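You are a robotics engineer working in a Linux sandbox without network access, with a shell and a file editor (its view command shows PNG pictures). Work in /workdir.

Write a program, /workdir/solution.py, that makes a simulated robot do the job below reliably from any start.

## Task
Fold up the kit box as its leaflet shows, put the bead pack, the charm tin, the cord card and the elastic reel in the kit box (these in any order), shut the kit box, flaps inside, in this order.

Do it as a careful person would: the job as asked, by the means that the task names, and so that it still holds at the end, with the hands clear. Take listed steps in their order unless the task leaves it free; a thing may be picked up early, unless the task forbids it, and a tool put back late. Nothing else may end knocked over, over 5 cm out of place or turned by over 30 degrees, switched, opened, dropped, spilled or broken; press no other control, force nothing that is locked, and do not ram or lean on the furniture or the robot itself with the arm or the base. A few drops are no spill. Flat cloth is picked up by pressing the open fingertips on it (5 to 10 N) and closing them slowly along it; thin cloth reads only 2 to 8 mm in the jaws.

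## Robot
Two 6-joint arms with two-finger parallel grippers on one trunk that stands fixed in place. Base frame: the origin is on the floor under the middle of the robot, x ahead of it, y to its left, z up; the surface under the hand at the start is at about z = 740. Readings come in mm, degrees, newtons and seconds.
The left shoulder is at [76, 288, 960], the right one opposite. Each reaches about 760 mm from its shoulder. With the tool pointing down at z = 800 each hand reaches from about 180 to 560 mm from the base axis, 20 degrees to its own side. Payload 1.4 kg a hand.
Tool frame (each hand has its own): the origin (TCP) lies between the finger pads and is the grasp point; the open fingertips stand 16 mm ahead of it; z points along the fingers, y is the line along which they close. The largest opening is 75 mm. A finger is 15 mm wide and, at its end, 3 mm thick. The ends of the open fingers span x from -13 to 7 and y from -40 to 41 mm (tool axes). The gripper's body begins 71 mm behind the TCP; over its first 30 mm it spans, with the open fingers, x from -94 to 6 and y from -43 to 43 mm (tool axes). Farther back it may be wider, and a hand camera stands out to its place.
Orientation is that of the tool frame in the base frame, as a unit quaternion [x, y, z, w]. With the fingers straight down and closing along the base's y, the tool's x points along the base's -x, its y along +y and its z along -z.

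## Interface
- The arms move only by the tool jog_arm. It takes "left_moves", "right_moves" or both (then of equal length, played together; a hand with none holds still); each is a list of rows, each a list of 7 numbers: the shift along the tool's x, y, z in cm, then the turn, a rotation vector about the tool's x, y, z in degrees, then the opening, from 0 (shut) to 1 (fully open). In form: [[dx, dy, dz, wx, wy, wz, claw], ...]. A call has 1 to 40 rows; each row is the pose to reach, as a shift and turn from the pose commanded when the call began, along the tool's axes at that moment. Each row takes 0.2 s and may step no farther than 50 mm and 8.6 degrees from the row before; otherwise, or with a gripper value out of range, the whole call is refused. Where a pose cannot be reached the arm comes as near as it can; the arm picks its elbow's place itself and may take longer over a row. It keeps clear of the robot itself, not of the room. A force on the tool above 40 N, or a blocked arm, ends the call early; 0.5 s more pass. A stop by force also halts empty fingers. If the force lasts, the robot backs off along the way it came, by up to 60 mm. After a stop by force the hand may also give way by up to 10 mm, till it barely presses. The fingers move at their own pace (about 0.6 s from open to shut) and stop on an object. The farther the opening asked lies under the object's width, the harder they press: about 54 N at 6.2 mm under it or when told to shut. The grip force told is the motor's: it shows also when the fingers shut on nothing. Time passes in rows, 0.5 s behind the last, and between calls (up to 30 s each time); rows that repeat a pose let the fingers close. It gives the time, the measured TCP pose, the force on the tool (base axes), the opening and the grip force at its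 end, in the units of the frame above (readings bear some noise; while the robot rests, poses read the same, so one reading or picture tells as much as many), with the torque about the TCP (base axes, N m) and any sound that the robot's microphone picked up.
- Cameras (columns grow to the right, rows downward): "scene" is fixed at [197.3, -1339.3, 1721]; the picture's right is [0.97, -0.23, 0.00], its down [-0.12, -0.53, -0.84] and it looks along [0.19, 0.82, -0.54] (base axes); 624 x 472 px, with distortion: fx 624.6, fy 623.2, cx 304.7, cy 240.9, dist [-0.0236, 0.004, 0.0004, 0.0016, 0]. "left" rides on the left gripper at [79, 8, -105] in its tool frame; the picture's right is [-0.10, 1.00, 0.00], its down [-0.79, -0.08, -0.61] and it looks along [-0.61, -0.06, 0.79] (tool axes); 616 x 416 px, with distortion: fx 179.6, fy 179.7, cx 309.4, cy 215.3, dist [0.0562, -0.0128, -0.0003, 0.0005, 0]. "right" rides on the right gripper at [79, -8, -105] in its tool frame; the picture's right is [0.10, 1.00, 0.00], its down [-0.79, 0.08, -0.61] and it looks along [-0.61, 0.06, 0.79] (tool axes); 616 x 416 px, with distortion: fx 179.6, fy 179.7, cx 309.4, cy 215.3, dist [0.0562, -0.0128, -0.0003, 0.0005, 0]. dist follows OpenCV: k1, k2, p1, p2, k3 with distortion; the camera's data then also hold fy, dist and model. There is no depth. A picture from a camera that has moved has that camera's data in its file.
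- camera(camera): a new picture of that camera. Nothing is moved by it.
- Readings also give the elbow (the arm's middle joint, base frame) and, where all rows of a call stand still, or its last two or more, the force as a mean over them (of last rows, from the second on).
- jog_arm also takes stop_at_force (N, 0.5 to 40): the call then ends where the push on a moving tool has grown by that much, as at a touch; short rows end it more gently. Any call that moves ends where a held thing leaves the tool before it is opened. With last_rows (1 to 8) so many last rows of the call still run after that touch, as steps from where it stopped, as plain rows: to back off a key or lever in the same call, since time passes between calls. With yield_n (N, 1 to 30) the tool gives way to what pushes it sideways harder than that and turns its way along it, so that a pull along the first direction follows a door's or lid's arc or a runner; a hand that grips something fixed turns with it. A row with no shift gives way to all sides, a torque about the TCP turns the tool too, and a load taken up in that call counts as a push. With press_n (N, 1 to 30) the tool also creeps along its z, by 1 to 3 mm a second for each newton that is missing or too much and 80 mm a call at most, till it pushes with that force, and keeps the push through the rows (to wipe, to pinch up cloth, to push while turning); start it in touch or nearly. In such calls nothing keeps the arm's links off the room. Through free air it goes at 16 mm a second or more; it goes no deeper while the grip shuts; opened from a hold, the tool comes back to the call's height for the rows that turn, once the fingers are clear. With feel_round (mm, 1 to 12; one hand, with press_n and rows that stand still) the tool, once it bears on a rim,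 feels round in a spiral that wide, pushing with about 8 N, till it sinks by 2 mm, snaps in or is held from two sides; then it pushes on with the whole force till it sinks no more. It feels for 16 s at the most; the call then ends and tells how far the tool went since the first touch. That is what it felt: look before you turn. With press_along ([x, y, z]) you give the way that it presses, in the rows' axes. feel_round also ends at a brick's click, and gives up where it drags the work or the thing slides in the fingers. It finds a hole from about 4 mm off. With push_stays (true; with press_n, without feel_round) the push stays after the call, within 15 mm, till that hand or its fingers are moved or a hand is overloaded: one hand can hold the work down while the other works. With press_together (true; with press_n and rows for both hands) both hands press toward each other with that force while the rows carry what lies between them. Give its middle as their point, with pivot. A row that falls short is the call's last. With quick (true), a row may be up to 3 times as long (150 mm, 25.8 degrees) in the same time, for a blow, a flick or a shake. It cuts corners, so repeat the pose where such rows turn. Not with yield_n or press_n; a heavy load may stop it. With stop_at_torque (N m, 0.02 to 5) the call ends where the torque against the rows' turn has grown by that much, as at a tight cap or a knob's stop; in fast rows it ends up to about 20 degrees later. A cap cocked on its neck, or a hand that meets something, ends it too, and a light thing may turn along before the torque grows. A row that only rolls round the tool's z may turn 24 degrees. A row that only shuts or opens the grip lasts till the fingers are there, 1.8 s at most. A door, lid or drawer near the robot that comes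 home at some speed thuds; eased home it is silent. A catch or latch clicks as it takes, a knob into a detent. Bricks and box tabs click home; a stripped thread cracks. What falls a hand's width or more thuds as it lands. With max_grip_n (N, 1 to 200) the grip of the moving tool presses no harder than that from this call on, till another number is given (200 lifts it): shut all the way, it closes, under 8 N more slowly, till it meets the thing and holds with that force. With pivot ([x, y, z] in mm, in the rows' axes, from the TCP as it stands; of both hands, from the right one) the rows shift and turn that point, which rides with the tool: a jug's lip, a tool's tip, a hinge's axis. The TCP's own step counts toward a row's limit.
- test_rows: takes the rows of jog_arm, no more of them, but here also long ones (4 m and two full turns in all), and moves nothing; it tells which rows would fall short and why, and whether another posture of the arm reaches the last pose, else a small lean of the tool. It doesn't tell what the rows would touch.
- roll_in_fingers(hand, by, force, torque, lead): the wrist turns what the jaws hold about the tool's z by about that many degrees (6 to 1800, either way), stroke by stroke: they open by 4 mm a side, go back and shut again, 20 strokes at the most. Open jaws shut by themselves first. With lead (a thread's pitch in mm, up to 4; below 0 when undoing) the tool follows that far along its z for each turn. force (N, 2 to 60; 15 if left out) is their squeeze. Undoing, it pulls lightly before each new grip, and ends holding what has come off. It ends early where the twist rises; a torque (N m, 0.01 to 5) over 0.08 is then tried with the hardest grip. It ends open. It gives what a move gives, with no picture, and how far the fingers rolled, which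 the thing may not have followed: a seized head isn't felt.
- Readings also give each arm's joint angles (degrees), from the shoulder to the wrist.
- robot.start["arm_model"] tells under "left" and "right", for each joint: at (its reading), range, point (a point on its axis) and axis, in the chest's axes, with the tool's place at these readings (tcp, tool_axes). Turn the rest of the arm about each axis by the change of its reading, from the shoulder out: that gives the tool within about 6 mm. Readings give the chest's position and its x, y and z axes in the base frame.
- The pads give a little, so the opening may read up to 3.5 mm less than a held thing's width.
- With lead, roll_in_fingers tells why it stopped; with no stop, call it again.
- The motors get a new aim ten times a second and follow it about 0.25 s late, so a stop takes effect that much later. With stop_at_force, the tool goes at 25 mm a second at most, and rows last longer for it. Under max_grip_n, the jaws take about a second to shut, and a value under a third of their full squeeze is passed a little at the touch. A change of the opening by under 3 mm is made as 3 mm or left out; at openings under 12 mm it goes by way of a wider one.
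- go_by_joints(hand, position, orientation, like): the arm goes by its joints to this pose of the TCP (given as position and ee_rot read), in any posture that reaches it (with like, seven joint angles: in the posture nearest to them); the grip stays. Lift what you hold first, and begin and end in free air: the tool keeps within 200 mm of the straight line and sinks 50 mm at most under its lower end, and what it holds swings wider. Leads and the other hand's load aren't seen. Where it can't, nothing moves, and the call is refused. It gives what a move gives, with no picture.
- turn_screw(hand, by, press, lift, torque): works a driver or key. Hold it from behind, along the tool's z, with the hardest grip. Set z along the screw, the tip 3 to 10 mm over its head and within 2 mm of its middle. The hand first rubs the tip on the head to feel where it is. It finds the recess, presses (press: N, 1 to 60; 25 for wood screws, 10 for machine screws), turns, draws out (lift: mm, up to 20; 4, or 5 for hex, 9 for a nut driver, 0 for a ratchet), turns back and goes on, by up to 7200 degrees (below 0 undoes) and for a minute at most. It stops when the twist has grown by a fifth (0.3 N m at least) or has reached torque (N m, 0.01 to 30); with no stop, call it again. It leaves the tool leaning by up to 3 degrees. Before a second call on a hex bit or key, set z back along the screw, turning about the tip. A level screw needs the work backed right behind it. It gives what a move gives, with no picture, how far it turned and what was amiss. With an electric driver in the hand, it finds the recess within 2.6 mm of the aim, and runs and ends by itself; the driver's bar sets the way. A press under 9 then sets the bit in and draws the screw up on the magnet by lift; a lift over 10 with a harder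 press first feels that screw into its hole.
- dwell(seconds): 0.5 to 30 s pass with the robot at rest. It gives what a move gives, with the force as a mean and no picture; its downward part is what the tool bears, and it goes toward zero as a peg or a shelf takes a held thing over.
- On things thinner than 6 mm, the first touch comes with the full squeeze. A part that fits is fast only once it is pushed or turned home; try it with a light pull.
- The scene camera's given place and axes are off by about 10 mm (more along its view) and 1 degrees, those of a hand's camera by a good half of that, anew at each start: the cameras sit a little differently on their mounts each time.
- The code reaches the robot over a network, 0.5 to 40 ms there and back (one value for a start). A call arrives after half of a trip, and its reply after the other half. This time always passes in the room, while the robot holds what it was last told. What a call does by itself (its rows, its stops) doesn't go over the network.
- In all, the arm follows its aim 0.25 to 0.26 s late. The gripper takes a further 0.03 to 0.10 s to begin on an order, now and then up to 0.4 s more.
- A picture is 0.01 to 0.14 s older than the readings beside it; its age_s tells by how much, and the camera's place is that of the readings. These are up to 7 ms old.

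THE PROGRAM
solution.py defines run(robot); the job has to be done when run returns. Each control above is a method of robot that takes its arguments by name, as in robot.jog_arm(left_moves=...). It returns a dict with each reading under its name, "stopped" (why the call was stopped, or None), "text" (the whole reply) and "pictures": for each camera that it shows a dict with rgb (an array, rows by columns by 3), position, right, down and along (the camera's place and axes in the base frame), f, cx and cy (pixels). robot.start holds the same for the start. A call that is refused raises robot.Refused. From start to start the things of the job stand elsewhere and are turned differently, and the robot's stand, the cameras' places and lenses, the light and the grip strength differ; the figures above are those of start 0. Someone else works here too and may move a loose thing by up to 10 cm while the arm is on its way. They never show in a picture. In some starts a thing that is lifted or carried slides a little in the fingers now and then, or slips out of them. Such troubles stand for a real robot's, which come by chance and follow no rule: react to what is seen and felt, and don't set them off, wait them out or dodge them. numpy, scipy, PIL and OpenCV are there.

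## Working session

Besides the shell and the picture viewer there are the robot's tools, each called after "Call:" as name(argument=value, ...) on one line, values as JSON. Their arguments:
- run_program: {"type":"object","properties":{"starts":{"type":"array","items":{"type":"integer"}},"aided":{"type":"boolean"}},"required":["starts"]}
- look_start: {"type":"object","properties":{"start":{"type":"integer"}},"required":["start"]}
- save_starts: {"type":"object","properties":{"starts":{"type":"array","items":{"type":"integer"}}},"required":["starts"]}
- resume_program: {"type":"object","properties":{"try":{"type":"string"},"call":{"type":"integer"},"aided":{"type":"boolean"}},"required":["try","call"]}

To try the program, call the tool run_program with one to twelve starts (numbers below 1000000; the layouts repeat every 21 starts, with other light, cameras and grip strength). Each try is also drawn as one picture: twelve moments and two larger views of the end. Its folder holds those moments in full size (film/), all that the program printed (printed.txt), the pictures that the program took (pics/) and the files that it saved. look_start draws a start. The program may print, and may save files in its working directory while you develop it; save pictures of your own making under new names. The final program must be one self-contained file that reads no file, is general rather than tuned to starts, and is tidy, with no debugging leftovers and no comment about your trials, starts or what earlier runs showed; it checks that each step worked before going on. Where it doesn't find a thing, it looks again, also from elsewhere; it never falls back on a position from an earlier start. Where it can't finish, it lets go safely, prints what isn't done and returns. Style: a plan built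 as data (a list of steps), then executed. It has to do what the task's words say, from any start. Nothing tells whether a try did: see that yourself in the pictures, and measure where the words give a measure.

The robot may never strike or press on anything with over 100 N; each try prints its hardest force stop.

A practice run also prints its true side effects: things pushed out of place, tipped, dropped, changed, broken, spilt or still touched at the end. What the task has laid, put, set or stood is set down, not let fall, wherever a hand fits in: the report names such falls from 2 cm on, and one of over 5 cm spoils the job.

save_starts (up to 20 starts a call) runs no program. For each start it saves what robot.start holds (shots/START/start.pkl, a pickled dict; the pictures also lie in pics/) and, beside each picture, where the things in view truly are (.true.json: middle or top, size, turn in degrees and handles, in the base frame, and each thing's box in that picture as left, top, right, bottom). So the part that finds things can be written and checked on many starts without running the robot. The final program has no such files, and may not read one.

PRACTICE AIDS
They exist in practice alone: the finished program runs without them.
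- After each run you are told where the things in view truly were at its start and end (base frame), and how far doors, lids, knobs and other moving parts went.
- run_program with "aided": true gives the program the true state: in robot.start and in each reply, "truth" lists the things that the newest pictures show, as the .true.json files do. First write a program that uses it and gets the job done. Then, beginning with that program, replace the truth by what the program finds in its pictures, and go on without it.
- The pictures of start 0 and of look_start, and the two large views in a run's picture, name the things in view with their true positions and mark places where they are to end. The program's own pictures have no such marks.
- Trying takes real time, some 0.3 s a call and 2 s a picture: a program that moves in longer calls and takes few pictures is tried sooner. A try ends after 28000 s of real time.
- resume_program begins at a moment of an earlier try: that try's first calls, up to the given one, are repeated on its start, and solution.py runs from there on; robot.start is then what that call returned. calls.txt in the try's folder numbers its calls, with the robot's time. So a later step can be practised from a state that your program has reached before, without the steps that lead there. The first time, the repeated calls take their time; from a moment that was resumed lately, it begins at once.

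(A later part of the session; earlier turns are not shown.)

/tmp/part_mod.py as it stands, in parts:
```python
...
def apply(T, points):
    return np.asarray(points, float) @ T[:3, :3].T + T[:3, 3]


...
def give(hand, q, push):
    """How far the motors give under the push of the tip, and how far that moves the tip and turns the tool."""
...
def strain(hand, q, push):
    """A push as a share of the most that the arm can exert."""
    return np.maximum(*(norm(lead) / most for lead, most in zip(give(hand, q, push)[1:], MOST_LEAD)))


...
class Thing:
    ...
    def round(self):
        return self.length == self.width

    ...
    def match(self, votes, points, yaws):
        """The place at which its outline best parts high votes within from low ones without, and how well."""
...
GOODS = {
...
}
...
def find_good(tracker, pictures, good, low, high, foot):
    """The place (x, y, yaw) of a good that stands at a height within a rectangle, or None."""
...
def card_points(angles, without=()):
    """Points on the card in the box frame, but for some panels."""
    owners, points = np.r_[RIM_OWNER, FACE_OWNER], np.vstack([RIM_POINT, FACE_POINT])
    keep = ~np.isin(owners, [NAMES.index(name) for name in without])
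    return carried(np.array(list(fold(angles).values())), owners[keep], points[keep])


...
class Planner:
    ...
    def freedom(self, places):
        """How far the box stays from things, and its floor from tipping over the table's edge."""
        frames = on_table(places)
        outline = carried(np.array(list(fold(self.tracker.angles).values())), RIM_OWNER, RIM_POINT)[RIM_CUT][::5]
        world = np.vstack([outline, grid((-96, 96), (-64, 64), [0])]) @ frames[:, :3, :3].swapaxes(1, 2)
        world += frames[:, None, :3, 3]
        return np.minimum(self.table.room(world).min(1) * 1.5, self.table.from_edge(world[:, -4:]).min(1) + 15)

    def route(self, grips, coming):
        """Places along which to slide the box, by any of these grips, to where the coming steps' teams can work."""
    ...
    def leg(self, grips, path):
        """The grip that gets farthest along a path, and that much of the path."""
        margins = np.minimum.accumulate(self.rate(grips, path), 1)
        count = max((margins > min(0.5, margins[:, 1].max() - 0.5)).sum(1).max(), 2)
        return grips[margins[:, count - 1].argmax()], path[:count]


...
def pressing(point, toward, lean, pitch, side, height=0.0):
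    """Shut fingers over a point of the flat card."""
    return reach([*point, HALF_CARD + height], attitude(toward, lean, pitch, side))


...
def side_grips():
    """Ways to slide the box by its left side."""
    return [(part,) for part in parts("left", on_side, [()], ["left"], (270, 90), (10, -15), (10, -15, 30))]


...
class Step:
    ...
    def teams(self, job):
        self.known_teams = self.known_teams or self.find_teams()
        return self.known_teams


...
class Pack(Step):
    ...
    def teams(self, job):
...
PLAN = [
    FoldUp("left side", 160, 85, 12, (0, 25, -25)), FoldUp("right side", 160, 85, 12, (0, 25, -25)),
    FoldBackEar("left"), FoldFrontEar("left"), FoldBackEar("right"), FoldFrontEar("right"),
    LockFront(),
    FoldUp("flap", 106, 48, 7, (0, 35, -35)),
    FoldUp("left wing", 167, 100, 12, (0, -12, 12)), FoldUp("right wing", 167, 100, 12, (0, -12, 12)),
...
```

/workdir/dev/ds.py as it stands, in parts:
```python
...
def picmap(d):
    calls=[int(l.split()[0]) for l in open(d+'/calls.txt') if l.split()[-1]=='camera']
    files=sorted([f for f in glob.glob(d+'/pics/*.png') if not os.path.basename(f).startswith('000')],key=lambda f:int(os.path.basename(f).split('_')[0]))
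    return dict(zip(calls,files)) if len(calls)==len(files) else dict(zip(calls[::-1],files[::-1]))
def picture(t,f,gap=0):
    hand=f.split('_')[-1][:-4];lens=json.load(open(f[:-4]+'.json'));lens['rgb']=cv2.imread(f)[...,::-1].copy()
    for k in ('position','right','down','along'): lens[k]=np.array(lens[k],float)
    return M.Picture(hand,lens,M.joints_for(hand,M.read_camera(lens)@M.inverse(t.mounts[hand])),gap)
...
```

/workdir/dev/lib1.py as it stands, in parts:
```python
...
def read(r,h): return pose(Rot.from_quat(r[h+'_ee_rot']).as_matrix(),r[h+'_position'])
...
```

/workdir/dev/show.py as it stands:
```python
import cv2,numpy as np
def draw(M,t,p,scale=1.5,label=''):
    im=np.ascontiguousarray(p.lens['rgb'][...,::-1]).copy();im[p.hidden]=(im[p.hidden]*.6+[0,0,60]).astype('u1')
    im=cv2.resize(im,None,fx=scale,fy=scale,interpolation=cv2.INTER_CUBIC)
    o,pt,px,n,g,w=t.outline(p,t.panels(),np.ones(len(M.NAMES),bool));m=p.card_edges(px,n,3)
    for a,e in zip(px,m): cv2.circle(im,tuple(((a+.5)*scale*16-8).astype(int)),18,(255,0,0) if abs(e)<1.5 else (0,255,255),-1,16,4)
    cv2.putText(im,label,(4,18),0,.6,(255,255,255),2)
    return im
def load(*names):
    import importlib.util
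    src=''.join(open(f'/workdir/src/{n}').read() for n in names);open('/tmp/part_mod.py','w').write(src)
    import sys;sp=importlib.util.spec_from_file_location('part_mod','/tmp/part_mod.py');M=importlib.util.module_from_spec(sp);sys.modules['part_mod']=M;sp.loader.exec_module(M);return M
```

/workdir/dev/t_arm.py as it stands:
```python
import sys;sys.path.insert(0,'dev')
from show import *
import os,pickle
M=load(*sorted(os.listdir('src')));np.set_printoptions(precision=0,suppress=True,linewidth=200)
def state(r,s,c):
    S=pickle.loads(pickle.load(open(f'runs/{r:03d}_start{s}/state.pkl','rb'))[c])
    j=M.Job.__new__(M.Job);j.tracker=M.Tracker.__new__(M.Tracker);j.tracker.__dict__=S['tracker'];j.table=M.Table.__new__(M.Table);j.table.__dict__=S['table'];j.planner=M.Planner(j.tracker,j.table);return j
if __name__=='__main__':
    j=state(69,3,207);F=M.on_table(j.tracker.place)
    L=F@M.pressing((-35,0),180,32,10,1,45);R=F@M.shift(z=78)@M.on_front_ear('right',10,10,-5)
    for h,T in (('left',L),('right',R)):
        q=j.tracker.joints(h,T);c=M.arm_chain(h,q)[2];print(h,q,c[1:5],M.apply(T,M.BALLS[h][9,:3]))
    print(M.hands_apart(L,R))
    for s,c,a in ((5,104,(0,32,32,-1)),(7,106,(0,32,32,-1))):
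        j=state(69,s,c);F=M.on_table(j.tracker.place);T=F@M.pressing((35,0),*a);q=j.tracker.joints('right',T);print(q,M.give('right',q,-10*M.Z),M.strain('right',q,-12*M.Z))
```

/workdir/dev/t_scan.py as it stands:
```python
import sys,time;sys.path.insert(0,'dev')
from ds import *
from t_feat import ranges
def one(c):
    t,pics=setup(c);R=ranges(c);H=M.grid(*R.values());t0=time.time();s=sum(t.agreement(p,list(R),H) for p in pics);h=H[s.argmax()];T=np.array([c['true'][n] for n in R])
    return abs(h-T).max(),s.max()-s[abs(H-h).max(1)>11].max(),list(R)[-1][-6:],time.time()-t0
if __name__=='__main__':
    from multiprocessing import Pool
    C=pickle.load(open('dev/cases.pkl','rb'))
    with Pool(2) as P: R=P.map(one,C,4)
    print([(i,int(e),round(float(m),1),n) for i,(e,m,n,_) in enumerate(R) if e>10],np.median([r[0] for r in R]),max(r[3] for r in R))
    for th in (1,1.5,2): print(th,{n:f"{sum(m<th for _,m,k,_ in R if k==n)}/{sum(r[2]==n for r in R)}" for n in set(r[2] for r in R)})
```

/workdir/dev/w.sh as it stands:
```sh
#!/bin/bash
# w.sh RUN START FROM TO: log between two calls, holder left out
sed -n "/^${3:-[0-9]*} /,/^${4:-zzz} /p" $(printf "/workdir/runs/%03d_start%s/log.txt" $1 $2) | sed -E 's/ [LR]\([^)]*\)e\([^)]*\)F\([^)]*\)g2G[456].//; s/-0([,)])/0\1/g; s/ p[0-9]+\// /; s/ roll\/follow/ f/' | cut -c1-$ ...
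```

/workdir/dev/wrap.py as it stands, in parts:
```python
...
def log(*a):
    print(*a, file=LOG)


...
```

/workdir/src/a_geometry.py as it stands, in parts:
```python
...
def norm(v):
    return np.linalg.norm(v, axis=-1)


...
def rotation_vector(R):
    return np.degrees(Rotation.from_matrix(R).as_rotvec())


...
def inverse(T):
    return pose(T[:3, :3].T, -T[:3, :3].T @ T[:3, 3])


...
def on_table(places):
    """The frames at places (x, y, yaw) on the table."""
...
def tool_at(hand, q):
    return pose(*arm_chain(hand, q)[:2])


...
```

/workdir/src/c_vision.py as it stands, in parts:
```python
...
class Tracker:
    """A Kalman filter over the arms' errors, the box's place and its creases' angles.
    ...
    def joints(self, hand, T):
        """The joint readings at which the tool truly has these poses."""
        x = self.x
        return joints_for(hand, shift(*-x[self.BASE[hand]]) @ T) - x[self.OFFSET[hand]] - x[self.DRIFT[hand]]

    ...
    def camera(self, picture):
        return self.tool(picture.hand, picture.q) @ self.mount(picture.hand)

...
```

```bash
cd /workdir
cat > /tmp/a.py <<'E'
import sys,re,glob;sys.path.insert(0,'dev')
from t_arm import *
np.set_printoptions(precision=1,suppress=True)
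R=[]
for d in sorted(glob.glob('runs/072_start*')):
    s=int(d.split('start')[1]);L=open(d+'/log.txt').read().split('\n');team=None
    for i,l in enumerate(L):
        m=re.match(r'   team@(\d+) (.*) margin',l)
        if m: team=int(m[1]),eval(m[2])
        if l.startswith('== '): step=l.split()[1]
        m=re.match(r'(\d+) hold ([LR])\(.*?F\((\S+?),(\S+?),(\S+?)\)',l)
        if m and float(m[5])<-4:
            j=state(72,s,team[0]);h={'L':'left','R':'right'}[m[2]];a=team[1][1][1];T=M.on_table(j.tracker.place)@M.pressing(*a);q=j.tracker.joints(h,T)
            p=-(12 if step=='10' else 11)*M.Z;p=p/max(M.strain(h,q,p),1);lead=M.give(h,q,p)[0]*(1+M.FLEX);lead+=np.sign(lead)*M.FRICTION
            A,B=M.tool_at(h,q),M.tool_at(h,q+lead);D=M.inverse(A)@B
            R.append(('blocked' in l,M.norm(D[:3,3]),M.norm(M.rotation_vector(D[:3,:3])),s,m[1],h[0],lead,q,B[:3,3]))
R.sort(key=lambda r:-r[1])
for r in R[:26]: print('B' if r[0] else '-','%.0f %.1f'%r[1:3],*r[3:7],r[7].round().astype(int),r[8].round().astype(int))
E
python3 /tmp/a.py; grep -h "blocked" runs/072_start*/log.txt | grep -v FAILED | cut -c1-170; sed -n '/^def arm_chain/,/^def tool_at/p;/^LIMITS/,+3p' src/a_geometry.py
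```

```text
510 p2010/steer L(3,9,60)e(3,5,3)F(0,-2,-6) R(-4,-62,46)e(-4,-11,-5)F(-2,4,3) bw=86 lid=87 flap=90 !! stopped in row 2 (right hand): the arm was blocked (hand on somethin
134 p1675/hold R(28,-1,17)e(-7,-1,15)F(0,0,-11) box(-4,0,0;-0;t0) !! stopped in row 3 (right hand): the arm was blocked (hand on something outside); the commanded pose is
149 p1675/hold R(28,-1,14)e(-7,-1,13)F(0,0,-11) box(-3,1,-1;-0;t0) !! stopped in row 3 (right hand): the arm was blocked (hand on something outside); the commanded pose i
165 p1675/hold R(28,-1,15)e(-7,-1,13)F(0,0,-10) box(-5,0,0;-0;t0) !! stopped in row 3 (right hand): the arm was blocked (hand on something outside); the commanded pose is
475 p1844/hold R(6,3,13)e(6,3,11)F(0,0,-10) box(3,1,-1;0;t0) !! stopped in row 3 (right hand): the arm was blocked (hand on something outside); the commanded pose is now 
491 p1844/hold R(7,3,13)e(7,3,12)F(0,0,-10) box(4,3,-1;0;t0) !! stopped in row 3 (right hand): the arm was blocked (hand on something outside); the commanded pose is now 
516 p1844/hold R(4,20,13)e(4,5,11)F(0,0,-11) !! stopped in row 3 (right hand): the arm was blocked (hand on something outside); the commanded pose is now the measured one
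532 p1844/hold R(5,18,13)e(5,3,12)F(0,0,-11) !! stopped in row 3 (right hand): the arm was blocked (hand on something outside); the commanded pose is now the measured one
169 p1696/hold R(31,3,14)e(-4,3,12)F(0,0,-10) !! stopped in row 3 (right hand): the arm was blocked (hand on something outside); the commanded pose is now the measured on
LIMITS = np.array([[-148, 173], [-88, 118], [2, 175], [-88, 88], [2, 178], [-118, 118]], float)
APEX = np.array([6.5, 0.0, 15.5])       # the point of the shut fingers, in the tool frame
OPENING = 75.0

def arm_chain(hand, q):
    """The tool's axes and origin, and a point on each joint's axis with that axis."""
    s, q = SIGN[hand], np.moveaxis(q, -1, 0)
    swing = turn(Z, s * q[0])
    shoulder = SHOULDER[hand] + SHOULDER_LINK * swing[..., 0]
    elbow = shoulder + UPPER_ARM * (swing @ turn(Y, q[1]))[..., 2]
    knuckle = elbow + FOREARM * (swing @ turn(Y, q[1] + q[2] - FOREARM_BEND))[..., 2]
    pitched = swing @ turn(Y, q[1] + q[2] + q[3])
    wrist = knuckle + WRIST_LINK * pitched[..., 2]
    R = pitched @ turn(X, s * (q[4] - 90)) @ turn(Z, s * q[5])
    points = np.stack([shoulder - SHOULDER_LINK * swing[..., 0], shoulder, elbow, knuckle, wrist, wrist], -2)
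    axes = np.stack([s * swing[..., 2], *[swing[..., 1]] * 3, s * pitched[..., 0], s * R[..., 2]], -2)
    return R, wrist + R @ WRIST_TO_TCP, points, axes


def tool_at(hand, q):
```

```bash
cd /workdir && sed -i 's/(\\d+) hold (/(\\d+) \\S*hold (/' /tmp/a.py && python3 /tmp/a.py
```

```text
- 123 17.7 7 183 r [ 0.   5.9  3.6  8.3  4.  -1.9] [43 73 50 14 72 28] [434 126 665]
B 123 17.8 7 169 r [ 0.   5.9  3.6  8.3  4.  -1.9] [43 72 53 13 72 28] [430 120 665]
- 122 17.8 7 202 r [ 0.   5.8  3.5  8.4  3.9 -1.9] [43 71 54 12 73 28] [430 122 667]
- 122 17.7 3 180 r [ 0.   5.6  3.4  8.3 -1.3  1.7] [ 61  76  45  20  82 -61] [346 198 649]
B 121 17.9 3 149 r [ 0.   6.   3.6  7.8  2.1 -1.8] [57 73 48 30 97 82] [339 164 651]
B 121 17.9 3 165 r [ 0.   5.9  3.6  7.9 -1.3  1.8] [ 61  73  48  32  79 -95] [334 173 654]
B 120 17.9 3 134 r [ 0.   5.9  3.6  7.9 -1.4  1.8] [ 61  70  56  28  79 -94] [322 161 650]
- 118 17.9 6 124 r [ 0.   5.8  3.5  8.2  2.9 -1.9] [54 62 72 16 92 78] [331 126 661]
B 117 17.9 3 532 r [ 0.   5.8  3.5  8.   0.7 -1.8] [ 55  62  70  21 104  86] [352 109 661]
B 116 17.9 3 516 r [ 0.   5.8  3.5  8.   0.8 -1.8] [ 54  62  71  20 104  85] [351 106 660]
B 114 17.8 3 491 r [ 0.   5.3  3.3  8.6 -0.9 -1.7] [ 46  58  83   3 107  65] [408  47 660]
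B 114 17.8 3 475 r [ 0.   5.3  3.3  8.7 -0.9 -1.7] [ 45  57  85   2 106  64] [407  42 660]
- 113 16.8 6 144 r [ 0.   5.8  3.4  7.  -4.4  2. ] [ 65  66  63  21  98 -61] [318 146 663]
- 110 17.8 8 355 r [ 0.   5.1  3.2  8.8  0.7 -2. ] [ 56  50  95   2 104  86] [318  84 681]
- 109 17.9 7 527 r [ 0.   5.3  3.3  7.6 -4.4 -2. ] [ 57  59  76  18 128  99] [382  88 679]
- 106 17.9 12 375 r [ 0.   5.2  3.2  8.1 -3.5 -2. ] [ 56  52  92   8 122  97] [353  57 679]
- 106 16.1 5 111 r [ 0.   5.8  3.5  6.3 -1.   1.5] [ 62  67  55  39  77 -93] [303 156 681]
- 105 17.9 6 420 r [ 0.   5.2  3.2  8.  -3.7 -1.9] [ 61  51  95   7 123  93] [313  70 678]
- 105 17.7 12 171 r [ 0.   4.8  3.   9.7  3.  -2.1] [ 40  42 117 -22  84  48] [342 -10 687]
- 104 17.8 10 479 r [ 0.   4.8  3.   8.9 -2.6 -1.9] [ 50  46 108  -8 118  81] [359   4 680]
- 101 17.8 14 357 r [ 0.   4.5  3.   9.3 -1.9 -2.2] [ 48  38 116  -8 114 105] [358  -6 712]
- 93 14.2 7 138 r [ 0.   5.2  3.1  5.2  5.8 -2.1] [38 56 80 15 69 36] [388  37 691]
- 92 14.1 7 122 r [ 0.   5.2  3.   5.1  5.8 -2.1] [38 57 80 15 69 36] [385  36 686]
- 87 14.5 14 137 r [ 0.   4.7  2.9  6.2  5.6 -2.2] [ 32  43 105  -1  68  35] [370 -26 710]
- 86 13.5 4 170 r [ 0.   5.   2.9  4.7  6.5 -2.3] [35 52 88 12 63 30] [378  18 705]
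- 86 14.4 14 153 r [ 0.   4.7  2.9  6.2  5.7 -2.2] [ 32  42 107  -1  68  35] [365 -28 711]
```

```bash
cd /workdir && bash dev/w.sh 72 14 492 556 150 | grep -v get_in_st | cut -c1-150
```

```text
492 follow L(3,26,91)e(3,2,1)F(0,-3,-2) R(-8,-44,43)e(-8,1,0)F(0,1,-9) lid=39
493 follow L(2,13,77)e(2,-1,-3)F(0,-3,-3) R(-6,-44,43)e(-6,1,0)F(0,2,-9) lid=58
494 follow L(2,11,72)e(2,0,-1)F(0,-2,-3) R(-8,-44,43)e(-8,1,0)F(0,1,-9) lid=65
495 p1999 L(2,11,72)e(2,1,0)F(0,-1,-2) R(-3,-48,45)e(-3,-3,-3) flap=54
496 steer L(2,10,72)e(2,1,-1)F(0,-1,-2) R(-4,-51,50)e(-4,-4,-4)F(0,1,0) flap=42
497 steer L(2,10,72)e(2,0,0)F(0,-1,-2) R(-3,-51,51)e(-3,-4,-3)F(0,2,1)
498 p2001 L(2,10,72)e(2,0,0)F(0,-1,-2) R(5,-78,70)e(5,20,11)F(0,2,1) lbe=90 flap=46
499 steer L(1,7,67)e(1,-1,0)F(0,-1,-2) R(-2,-100,51)e(-2,-6,-8)F(0,0,-2) lid=71
500 steer L(1,7,67)e(1,-1,0)F(0,-1,-2) R(3,-92,55)e(3,2,-4)F(0,1,0)
501 steer L(1,7,67)e(1,-1,-1)F(0,-1,-2) R(5,-81,59)e(5,-3,0)F(0,0,1) flap=50
502 steer L(0,7,67)e(0,-1,-1)F(0,-1,-2) R(4,-78,54)e(4,-6,-2)F(0,1,1) flap=59
503 steer L(0,8,67)e(0,0,-1)F(0,-1,-2) R(5,-72,50)e(5,-6,-3)F(0,2,1) flap=71
504 steer L(0,8,68)e(0,0,-1)F(0,-1,-2) R(5,-69,48)e(5,-9,-3)F(-1,2,2) flap=78
505 steer L(0,9,71)e(0,1,2)F(0,-1,-1) R(5,-58,51)e(5,-3,1)F(-1,3,3) lid=68 flap=97
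506 steer L(1,10,71)e(1,2,3)F(0,-1,-2) R(5,-51,50)e(5,-1,-1)F(-1,4,2) flap=108
507 steer L(1,9,71)e(1,2,6)F(0,-1,-2) R(3,-49,51)e(3,2,0)F(-1,4,2) flap=111
508 steer L(0,8,70)e(0,3,9)F(0,-2,-4) R(2,-51,50)e(2,0,-1)F(-2,4,3)
509 steer L(1,7,62)e(1,2,4)F(0,-2,-5) R(-2,-54,49)e(-2,-3,-2)F(-2,3,3) bw=88 lid=80 flap=104
510 steer L(3,9,60)e(3,5,3)F(0,-2,-6) R(-4,-62,46)e(-4,-11,-5)F(-2,4,3) bw=86 lid=87 flap=90 !! stopped in row 2 (right hand): the arm was blocked (ha
   FAILED stopped in row 2 (right hand): the arm was blocked (hand on something outside); the commanded pose is now the measured one
513 let_go L(1,9,57)e(0,1,0) R(-3,-57,48)e(0,0,0)
514 let_go/rise L(1,11,195)e(0,1,-1) R(-2,-58,194)e(1,-1,-2)
517 measure/rise R(-3,-60,197)e(-1,-1,1)
   look@519 ok n2 fit78,104 place(405,15,-25) off(-2,1,0;-0.4)
   scanned bw=90(86) lid=84(87)
   team@519 [('l', [15, 1]), ('r', [10, -1])] margin 10
520 approach/travel L(-1,91,111)e(-1,0,-2) R(0,-45,112)e(0,0,-1)
   look@522 ok n2 fit164,196 place(404,14,-25) off(1,1,0;0.1)
523 p1995 L(0,73,91)e(0,-2,0) R(1,-45,55)e(1,0,3) lid=89
524 p1996 R(-4,-45,43)e(-4,0,0)F(0,1,-10) wt=83 lid=94 flap=85
525 p1997 L(-1,7,64)e(-1,1,-2) R(-4,-45,43)e(-4,0,0)F(0,1,-10)
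526 follow L(-7,21,66)e(-7,-5,-4)F(0,-1,-1) R(-4,-45,43)e(-4,0,0)F(0,1,-10)
527 p1999 L(-6,22,61)e(-6,-3,-8)F(0,-1,-2) R(1,-45,48)e(1,0,0)
528 steer L(-3,23,62)e(-3,-2,-8)F(0,-1,-1) R(0,-49,54)e(0,-2,0)
529 steer L(4,22,69)e(4,-4,0)F(0,0,1) R(-1,-48,54)e(-1,-1,0)F(0,1,0)
530 p2001 L(5,22,70)e(5,-4,0)F(0,0,1) R(0,-93,59)e(0,5,0)F(0,1,0)
531 steer L(2,20,65)e(2,0,-1)F(0,0,1) R(-1,-94,56)e(-1,0,-3)F(0,0,0)
532 steer L(0,19,64)e(0,-1,-2)F(0,0,1) R(0,-93,58)e(0,1,-1)F(0,0,1)
533 steer L(-1,20,64)e(-1,-1,-3)F(0,0,2) R(1,-76,61)e(1,2,2)F(0,0,1)
534 steer L(0,20,65)e(0,0,-2)F(0,1,2) R(-1,-75,56)e(-1,-3,0)F(0,0,0)
535 steer L(1,20,65)e(1,0,-1)F(0,1,2) R(0,-65,53)e(0,1,0)F(0,0,0)
536 steer L(2,20,67)e(2,-1,0)F(0,1,3) R(0,-60,51)e(0,0,0)F(0,0,0)
537 steer L(2,20,67)e(2,0,0)F(0,1,3) R(0,-55,50)e(0,0,0)F(0,0,0)
538 steer L(2,21,68)e(2,0,1)F(0,1,3) R(1,-50,52)e(1,0,1)F(0,0,0)
539 steer L(1,16,63)e(1,0,0)F(0,1,2) R(1,-50,51)e(1,1,0)F(0,0,0)
540 steer L(2,14,64)e(2,2,4)F(0,1,2) R(0,-51,51)e(0,0,0)F(0,0,0)
541 steer L(2,10,62)e(2,1,5)F(0,1,2) R(0,-51,51)e(0,0,0)F(0,0,0)
542 steer L(-2,11,56)e(-2,2,0)F(0,1,1) R(0,-51,51)e(0,0,0)F(0,0,0)
543 p2013 L(-2,10,56)e(-2,2,0)F(0,1,1) R(-2,-81,55)e(-2,-1,-1)
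544 p2014 L(-6,5,46)e(-6,1,-4)F(0,-2,-4) bw=89
545 steer L(-5,2,46)e(-5,-1,-1)F(0,-2,-3) lbe=92
546 steer L(-5,2,46)e(-5,-1,-1)F(0,-2,-3) box(1,-3,0;-0;t0)
547 steer L(-4,1,47)e(-4,-2,-1)F(1,-2,-3) box(1,-3,0;-0;t0)
548 ease L(-5,1,46)e(0,0,0) box(1,-3,0;-0;t0)
549 measure/rise L(-6,1,102)e(-1,0,-2) R(-2,-81,105)e(0,0,1) lbe=89 box(1,-3,0;-0;t0)
   look@551 ok n2 fit64,68 place(402,11,-26) off(2,1,0;0.5)
   scanned bw=90(87) lid=84(95)
552 <module>/let_go L(-6,6,101)e(-1,0,1) R(-1,-79,105)e(0,0,1)
553 let_go/rise L(-7,6,112)e(-1,0,-2) R(-1,-79,114)e(-1,-1,1)
== end @555 811s real 2223s {'LS': 88.6, 'lbe': 89.3, 'lfe': 89.5, 'lw': 92.1, 'bw': 87.2, 'fw': 89.4, 'wt': 82.7, 'iw': 96.8, 'lid': 95.1, 'flap': 83
```

```bash
cd /workdir && for s in 7 8 10; do echo "-- $s"; sed -n '/^== 15/,$p' runs/072_start$s/log.txt | grep -B7 -A4 "p2013" | sed -E 's/ p[0-9]+\// /; s/ box.*//' | cut -c1-120; done
```

```text
-- 7
645 steer L(1,10,70)e(1,1,1)F(0,0,1) R(0,-58,51)e(0,-3,1)F(0,2,1) bw=88 flap=88
646 steer L(2,10,70)e(2,2,2)F(0,0,1) R(0,-55,50)e(0,-5,-1)F(0,3,1) flap=94
647 steer L(2,10,70)e(2,2,2)F(0,0,0) R(0,-54,50)e(0,-4,-1)F(0,3,1)
648 steer L(2,10,71)e(2,2,2)F(0,-1,-0) R(0,-52,50)e(0,-2,-1)F(0,4,1) lid=68 flap=99
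649 steer L(2,9,71)e(2,3,7)F(0,-1,-1) R(1,-50,50)e(1,1,-1)F(0,4,1) flap=103
650 steer L(2,8,71)e(2,3,10)F(-1,-2,-3) R(0,-50,50)e(0,1,-1)F(0,4,1) bw=91 lid=66 flap=105
651 steer L(1,8,58)e(1,3,1)F(-1,-2,-5) R(-1,-51,50)e(-1,0,-1)F(0,4,2) bw=88 lid=82 flap=98
652 p2013 L(-3,4,51)e(-3,-1,-7)F(-1,-2,-5) R(-2,-83,54)e(-2,-3,-2) lid=90 flap=89
653 p2014 L(-4,1,44)e(-4,-2,-6)F(0,-2,-4) bw=90 rbe=93 lid=94 flap=86
654 steer L(-4,1,44)e(-4,-3,-3)F(0,-2,-3)
655 steer L(-4,1,44)e(-4,-3,-3)F(0,-1,-2)
656 steer L(-4,1,44)e(-4,-2,-3)F(0,0,-1)
-- 8
462 steer L(-1,8,68)e(-1,0,-0)F(0,0,1) R(0,-66,50)e(0,-6,-1)F(0,2,1) flap=79
463 steer L(0,7,71)e(0,-1,2)F(0,0,1) R(0,-58,50)e(0,-3,-0)F(0,2,1) bw=89 flap=90
464 steer L(1,7,71)e(1,-1,2)F(0,0,0) R(0,-55,49)e(0,-5,-2)F(0,3,1) flap=96
465 steer L(1,8,71)e(1,0,3)F(0,0,-1) R(0,-53,49)e(0,-3,-2)F(0,3,1) flap=98
466 steer L(1,9,71)e(1,1,3)F(0,0,-1) R(1,-52,49)e(1,-2,-2)F(0,4,2) flap=100
467 steer L(2,9,71)e(2,2,7)F(0,0,-2) R(1,-52,49)e(1,-1,-2)F(0,4,2)
468 steer L(1,11,57)e(1,6,-4)F(0,0,-4) R(1,-48,50)e(1,3,-1)F(0,4,3) bw=86 lid=85 flap=91
469 p2013 L(1,11,56)e(1,6,-4)F(0,0,-4) R(-2,-80,53)e(-2,0,-3)
470 p2014 L(-1,6,45)e(-1,2,-5)F(0,-2,-4) bw=88 lid=95 flap=84
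471 steer L(-5,-2,46)e(-5,-5,-1)F(0,-3,-2)
472 steer L(-5,0,45)e(-5,-4,-2)F(0,-1,-2)
473 steer L(-5,0,45)e(-5,-3,-2)F(0,0,-1)
-- 10
585 steer L(0,8,66)e(0,0,-2)F(0,0,-0) R(1,-66,49)e(1,-6,-2)F(0,1,0) flap=80
586 steer L(0,9,67)e(0,1,-1)F(0,0,0) R(1,-61,49)e(1,-6,-1)F(0,2,1) bw=89 flap=89
587 steer L(1,10,69)e(1,2,0)F(0,0,0) R(1,-52,49)e(1,-2,-2)F(0,3,1) flap=102
588 steer L(1,10,69)e(1,3,5)F(0,0,0) R(1,-52,49)e(1,-1,-2)F(0,3,1)
589 steer L(1,7,70)e(1,2,9)F(0,-1,-1) R(1,-52,49)e(1,-1,-2)F(0,3,2) bw=91 lid=66 flap=105
590 steer L(2,6,66)e(2,2,9)F(0,-1,-3) R(-1,-52,49)e(-1,-1,-2)F(0,4,2) lid=70 flap=108
591 steer L(2,8,57)e(2,3,1)F(0,-2,-5) R(-1,-52,49)e(-1,-1,-2)F(0,4,2) bw=86 lid=84 flap=102
592 p2013 L(1,6,53)e(1,2,-3)F(0,-2,-5) R(-2,-81,54)e(-2,-1,-2) lid=88 flap=90
593 p2014 L(1,5,47)e(1,1,-3)F(0,-2,-4) bw=88 lid=93 flap=87
594 steer L(0,3,45)e(0,0,-2)F(0,-2,-3) bw=90 rbe=93
595 steer L(-2,-1,45)e(-2,-4,-2)F(0,-2,-3) bw=88 rbe=90 lid=95 flap=85
596 steer L(-2,1,44)e(-2,-3,-3)F(0,-1,-2)
```

```bash
cd /workdir && cat src/e_*.py; for s in 3 6 7; do echo "-- $s"; grep -E "^==|slide|spot" runs/072_start$s/log.txt | cut -c1-110 | grep -B1 -E "slide|spot" | grep -v "^--" | head -24; done
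```

```text
# ---------------------------------------------------------------- the table and the goods

LEAFLET_HEIGHT = 320.0


@dataclass
class Thing:
    """A flat block, or a disc if it is as long as it is wide."""
    length: float
    width: float
    height: float
    coloured: float         # the length of the part that has its colour
    colour: object = None   # tells its pixels by their tint
    slot: tuple = None      # its place in the box

    @property
    def round(self):
        return self.length == self.width

    def distance(self, points, place, length):
        """How far points lie outside its outline."""
        local = (points[..., :2] - place[:2]) @ turn(Z, place[2])[:2, :2]
        if self.round:
            return norm(local) - self.width / 2
        beyond = abs(local) - (length / 2, self.width / 2)
        return norm(np.maximum(beyond, 0)) + np.minimum(beyond.max(-1), 0)

    def match(self, votes, points, yaws):
        """The place at which its outline best parts high votes within from low ones without, and how well."""
        cell = points[1, 0, 0] - points[0, 0, 0]
        count = int((np.hypot(self.length, self.width) / 2 + 10) / cell)
        across, scores = cell * np.arange(-count, count + 1), []
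        for yaw in yaws:
            beyond = self.distance(grid(across, across), (0, 0, yaw), self.coloured).reshape(len(across), -1)
            inside = np.clip(0.5 - beyond / cell, 0, 1)
            around = (1 - inside) * (beyond < 9)
            stencil = (inside / inside.sum() - around / around.sum()) / 2
            scores.append(cv2.filter2D(votes, -1, stencil, borderType=cv2.BORDER_CONSTANT))
        score = np.max(scores)
        k, i, j = np.median(np.argwhere(np.array(scores) >= score - 0.004), 0).round().astype(int)
        return np.array([*points[i, j, :2], yaws[k]]), score


BOARD = Thing(290, 100, 6, 290)
GOODS = {
    "bead pack": Thing(58, 30, 17, 56, lambda r, b: (r > 0.08) & (b > 0.03) & (abs(b - r + 0.01) < 0.1), (-42, -25)),
    "cord card": Thing(62, 32, 17, 46, lambda r, b: (r > 0.3) & (b < -0.08) & (r + b > 0.12), (42, -25)),
    "charm tin": Thing(43, 43, 17, 43, lambda r, b: (abs(r + 0.045) < 0.08) & (abs(b - 0.05) < 0.1), (-42, 25)),
    "elastic reel": Thing(46, 46, 16, 46, lambda r, b: (b > 0.28) & (b > r + 0.1), (42, 25)),
}


def patch(low, high, cell, height=0.0):
    """A grid of points at a height over the table."""
    xs, ys = (np.arange(a, b, cell) for a, b in zip(low, high))
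    return grid(xs, ys, [TABLE + height]).reshape(len(xs), len(ys), 3)


def from_above(tracker, pictures, masks, points, heights=(0.0,)):
    """Votes from -1 to 1 on whether masks show over points at all these heights; 0 where nothing is seen."""
    total, count = 0.0, 1e-9
    for picture, mask in zip(pictures, masks):
        camera, layer = tracker.camera(picture), np.where(tracker.own_gripper(picture), np.nan, 2.0 * mask - 1)
        values = np.min([picture.sample(layer, picture.project(camera, points + z * Z), np.nan, 1) for z in heights], 0)
        weights = np.isfinite(values) * (200 / norm(points - camera[:3, 3])) ** 3
        total, count = total + weights * np.nan_to_num(values), count + weights
    return total / count * (count > 0.02)


def find_good(tracker, pictures, good, low, high, foot):
    """The place (x, y, yaw) of a good that stands at a height within a rectangle, or None."""
    masks = [opened(good.colour(p.red, p.blue) & ~tracker.own_gripper(p), 3) for p in pictures]
    masks, yaws = [~opened(~mask, 15) for mask in masks], np.arange(0, 180, 15.0)
    for cell in (2.0, 1.0):
        points = patch(low, high, cell, foot)
        votes = from_above(tracker, pictures, masks, points, (3.0, good.height))
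        place, score = good.match(votes, points, [0.0] if good.round else yaws)
        low, high, yaws = place[:2] - 50, place[:2] + 50, place[2] + np.arange(-14, 15, 2.0)
    return place if score > 0.42 else None


class Table:
    """The mat, and how far points stay from what lies on it and stands round it."""

    def __init__(self, tracker, pictures):
        points = patch((100, -600), (1000, 800), 4.0)
        local = apply(inverse(tracker.box()), points)
        blank = grown(np.any([panel.covers(local) for panel in PANELS.values()], 0), 7)
        votes = from_above(tracker, pictures, [p.mat for p in pictures], points)
        mat = opened(votes > 0, 3)
        parts = ndimage.label(mat | blank)[0]
        mat &= parts == parts[blank].max()
        xs, ys = points[mat.sum(1) > 20, 0, 0], points[0, mat.sum(0) > 12, 1]
        self.low, self.high = np.array([xs[0], ys[0]]), np.array([xs[-1], ys[-1]])
        inside = ((points[..., :2] > self.low) & (points[..., :2] < self.high)).all(-1)
        self.board = BOARD.match(np.where(inside & ~blank, -votes, -1.0), points, np.arange(0, 180, 3.0))[0]
        self.goods = {}

    def foot(self, place):
        """How high over the table a good stands at a place."""
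        return BOARD.height * (BOARD.distance(place, self.board, BOARD.length) < 0)

    def from_edge(self, points):
        """How far points lie within the table's near and right edges."""
        return (points[..., :2] - self.low).min(-1) + 15

    def room(self, points, but=None):
        """The distance of points from the leaflet and the tools behind the mat, and from the goods.

        The board counts too, unless a good is left out in order to take it.
        """
        solids = [((self.high + (-30, 70) - points[..., :2]).min(-1), LEAFLET_HEIGHT)]
        solids += [(GOODS[name].distance(points, place, GOODS[name].length), self.foot(place) + GOODS[name].height)
                   for name, place in self.goods.items() if name != but]
        if not but:
            solids.append((BOARD.distance(points, self.board, BOARD.length), BOARD.height))
        aside = np.array([solid[0] for solid in solids])
        above = np.array([points[..., 2] - TABLE - solid[1] for solid in solids])
        return np.where((aside > 0) & (above > 0), np.hypot(aside, above), np.maximum(aside, above)).min(0)


-- 3
   spot bead pack 480,-217,47 true 480,-219,46
   spot cord card 373,-119,47 true 374,-119,46
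   spot charm tin 430,-171,0 true 430,-171,47
   spot elastic reel 318,-67,0 true 320,-69,47
== 1 fold up the right side @55 81s real 208s
   slide 502,123,13 -> 453,171,-47 of 382,288,-114 [('left', 90, -15, -15)]
   slide 451,172,-46 -> 376,292,-114 of 376,292,-114 [('left', 270, 10, 10)]
== 3 fold in the left front ear @189 269s real 691s
   slide 380,300,-115 -> 395,150,-77 of 395,150,-77 [('left', 270, 10, 10)]
== 6 raise and lock the front wall @266 390s real 961s
   slide 375,148,-87 -> 480,133,3 of 480,133,3 [('left', 270, 10, -15)]
== 9 fold up the right wing @408 596s real 1597s
   slide 478,139,3 -> 493,94,70 of 493,94,70 [('left', 90, 10, 10)]
== 10 raise the lid @459 683s real 1904s
   slide 493,103,70 -> 463,133,18 of 463,133,18 [('left', 90, 10, 10)]
   slide 465,138,18 -> 390,198,3 of 390,198,3 [('left', 90, 10, 10)]
-- 6
   spot bead pack 451,-28,58 true 448,-31,-121
   spot cord card 577,-102,60 true 573,-106,-121
   spot charm tin 514,-64,0 true 508,-67,-121
   spot elastic reel 640,-142,0 true 637,-146,-121
== 1 fold up the right side @67 92s real 222s
   slide 440,189,-88 -> 395,249,-111 of 395,249,-111 [('left', 270, 10, 10)]
== 3 fold in the left front ear @153 208s real 552s
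   slide 391,246,-108 -> 406,126,-78 of 406,126,-78 [('left', 270, 10, 10)]
== 6 raise and lock the front wall @208 302s real 750s
   slide 396,125,-87 -> 381,-10,-19 of 381,-10,-19 [('left', 270, 10, -15)]
== 8 fold up the left wing @304 433s real 1162s
   slide 379,4,-19 -> 349,289,-94 of 349,289,-94 [('left', 270, 10, -15)]
== 10 raise the lid @404 582s real 1565s
   slide 351,289,-94 -> 381,139,3 of 381,139,3 [('left', 270, 10, -15)]
== 11 put the bead pack in the box @436 637s real 1784s
   spot bead pack 495,-72,62 true 498,-71,-119
   spot bead pack 496,-72,62 true 498,-71,-119
   spot bead pack 495,-73,62 true 498,-71,-119
   spot bead pack 497,-73,62 true 498,-71,-119
== 12 put the cord card in the box @461 676s real 1920s
   spot cord card 620,-143,57 true 625,-138,-119
   spot cord card 625,-141,62 true 624,-142,-119
   spot cord card 622,-142,62 true 624,-142,-119
   spot cord card 624,-143,62 true 624,-142,-119
-- 7
   spot bead pack 607,-108,56 true 607,-110,59
   spot cord card 482,-35,60 true 482,-35,59
   spot charm tin 550,-71,0 true 547,-74,59
   spot elastic reel 418,5,0 true 418,4,59
== 1 fold up the right side @55 79s real 188s
   slide 492,214,-81 -> 447,244,-96 of 447,244,-96 [('left', 270, 10, 10)]
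== 2 fold in the left back ear @105 152s real 403s
   slide 452,252,-97 -> 422,117,-82 of 422,117,-82 [('left', 270, 10, 10)]
== 3 fold in the left front ear @131 187s real 505s
   slide 420,123,-83 -> 465,213,-61 of 465,213,-61 [('left', 270, 10, 10)]
== 4 fold in the right back ear @210 299s real 740s
   slide 459,212,-62 -> 444,152,-92 of 444,152,-92 [('left', 270, 10, 10)]
== 6 raise and lock the front wall @313 442s real 1060s
   slide 441,150,-94 -> 531,165,-94 of 531,165,-94 [('left', 270, 10, 10)]
   slide 527,167,-94 -> 542,167,-94 of 542,167,-94 [('left', 270, -15, 10)]
== 7 fold up the flap @392 545s real 1441s
   slide 547,171,-93 -> 547,156,4 of 592,156,34 [('left', 270, 10, 10)]
== 8 fold up the left wing @443 615s real 1653s
   slide 541,166,5 -> 571,151,72 of 571,151,72 [('left', 90, 10, 30)]
== 10 raise the lid @511 726s real 2044s
   slide 571,155,72 -> 451,140,-10 of 451,140,-10 [('left', 90, 10, 30)]
== 11 put the bead pack in the box @543 780s real 2242s
   spot bead pack 604,-116,69 true 613,-118,68
   spot bead pack 598,-118,69 true 613,-118,68
```

```bash
cd /workdir && cat > /tmp/a.py <<'E'
import sys,re,glob;sys.path.insert(0,'dev')
from ds import *
# where the reel and the bead pack show in the pictures through a run
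for s in (3,6,7):
    d=f'runs/072_start{s}';P=picmap(d);S=sorted(pickle.load(open(d+'/state.pkl','rb')));last={};print('--',s)
    j0=state(72,s,S[0])
    for c,f in P.items():
        if c<S[0] or c>560: continue
        t=state(72,s,min(S,key=lambda k:abs(k-c))).tracker;p=picture(t,f,40)
        for n in ('elastic reel','cord card'):
            g=j0.table.goods[n];q=M.find_good(t,[p],M.GOODS[n],g[:2]-110,g[:2]+110,6)
            if q is not None and M.norm(t.camera(p)[:2,3]-g[:2])<330:
                e=q[:2]-g[:2]
                if M.norm(e-last.get(n,np.zeros(2)))>14: print(c,n[:4],e,'prev',last.get(n+'c'));last[n]=e
                last[n+'c']=c
E
python3 /tmp/a.py 2>&1 | tail -40
```

```text
-- 3
341 elas [ 75. -19.] prev 269
341 cord [ 66. -28.] prev 237
-- 6
438 elas [ 42. -33.] prev 193
438 cord [ 42. -39.] prev 193
-- 7
115 cord [ -8. -31.] prev 104
119 elas [ -8. -38.] prev 104
```

```bash
cd /workdir && cat > dev/t_map.py <<'E'
"t_map.py RUN START CALL(snapshot before slide) [...]: planned slide against the board"
import sys,re;sys.path.insert(0,'dev')
from t_arm import *
def plot(r,s,c,goal):
    j=state(r,s,c);im=np.full((420,420,3),255,'u1');px=lambda p:np.stack([(520-p[...,1])*.42,(860-p[...,0])*.5*.84+40],-1).astype('i4')
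    tb=j.table;B=M.apply(M.on_table(tb.board),np.array([(145,50,0),(145,-50,0),(-145,-50,0),(-145,50,0.)]));cv2.fillPoly(im,[px(B)],(120,170,200))
    cv2.rectangle(im,tuple(px(tb.low)),tuple(px(tb.high)),(0,150,0))
    k=[i for i,st in enumerate(M.PLAN)];idx=pickle.loads(pickle.load(open(f'runs/{r:03d}_start{s}/state.pkl','rb'))[c])['index']
    g=M.side_grips();path=j.planner.route(g,(st.teams(j) for st in M.PLAN[idx:]));grip,path=j.planner.leg(g,path)
    pts=M.card_points(j.tracker.angles)
    for i,p in enumerate(path):
        for a in px(M.apply(M.on_table(p),pts[:len(M.RIM_POINT)])): im[np.clip(a[1],0,419),np.clip(a[0],0,419)]=(255,0,0) if i==0 else (0,0,255) if i==len(path)-1 else (170,170,170)
    print(s,c,path[0],path[-1],j.planner.freedom(path)/1.5,tb.board);return im
a=list(map(int,sys.argv[1:]));cv2.imwrite('v/map.png',np.hstack([plot(*a[i:i+3],0) for i in range(0,len(a),3)]))
E
python3 dev/t_map.py 72 3 266 72 6 208 72 7 105; bash dev/w.sh 72 7 105 118 170 | grep -v "^.*grip"; bash dev/w.sh 72 6 209 222 150
```

```text
3 266 [375. 148. -87.] [480. 133.   3.] [51. 39. 24. 13. 15. 24. 32. 33. 31. 36. 20. 28. 34.] [ 396. -136.  138.]
6 208 [396. 125. -87.] [381. -10. -19.] [12. 13. 15. 15. 11.  7.  8. 11. 12.  9.] [544. -84. 150.]
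7 105 [452. 252. -97.] [422. 117. -82.] [29. 29. 29. 29. 29. 29. 26. 21. 17.  7.] [512. -52. 150.]
209 approach/rise L(-31,-7,108)e(1,0,1) R(67,-56,108)e(0,0,2)g12
210 approach/travel L(-98,10,107)e(-2,0,0)g48 R(428,-53,148)e(3,0,0)g12
   look@211 ok n1 fit97,152 place(393,126,-87) off(1,3,0;0.3)
212 carry/pinch L(-102,10,19)e(-1,0,0)g48 LS=83 lbe=77
213 pinch/grip L(-98,9,19)e(-2,-1,0)g2G58 LS=89 lbe=70 box(-4,0,0;-1;t0)
214 make_read/carry L(86,-112,20)e(-3,-7,-1)g2G58 LS=91 box(125,-31,0;66;t0)
215 make_read/carry L(-105,9,20)e(-8,-1,1)g2G58 box(-15,5,0;-2;t0)
216 make_read/carry L(-102,10,18)e(-6,0,-1)g24 LS=88 lbe=74 box(-15,5,0;-2;t0)
217 make_read/rise L(-101,11,109)e(1,1,3)g24 box(-15,5,0;-2;t0)
   look@218 ok n1 fit118,183 place(376,-6,-21) off(-9,2,0;0.1)
   team@218 [('r', [-1, 10, 12]), ('l', ['left', 90, 15, 42])] margin 11
219 approach/travel L(-95,14,109)e(1,-1,3)g48 R(7,-137,103)e(-1,-1,-2)
   look@221 ok n2 fit89,126 place(375,-3,-20) off(2,-2,0;-0.6)
222 pinch L(-101,14,20)e(-4,-1,1)g48
```

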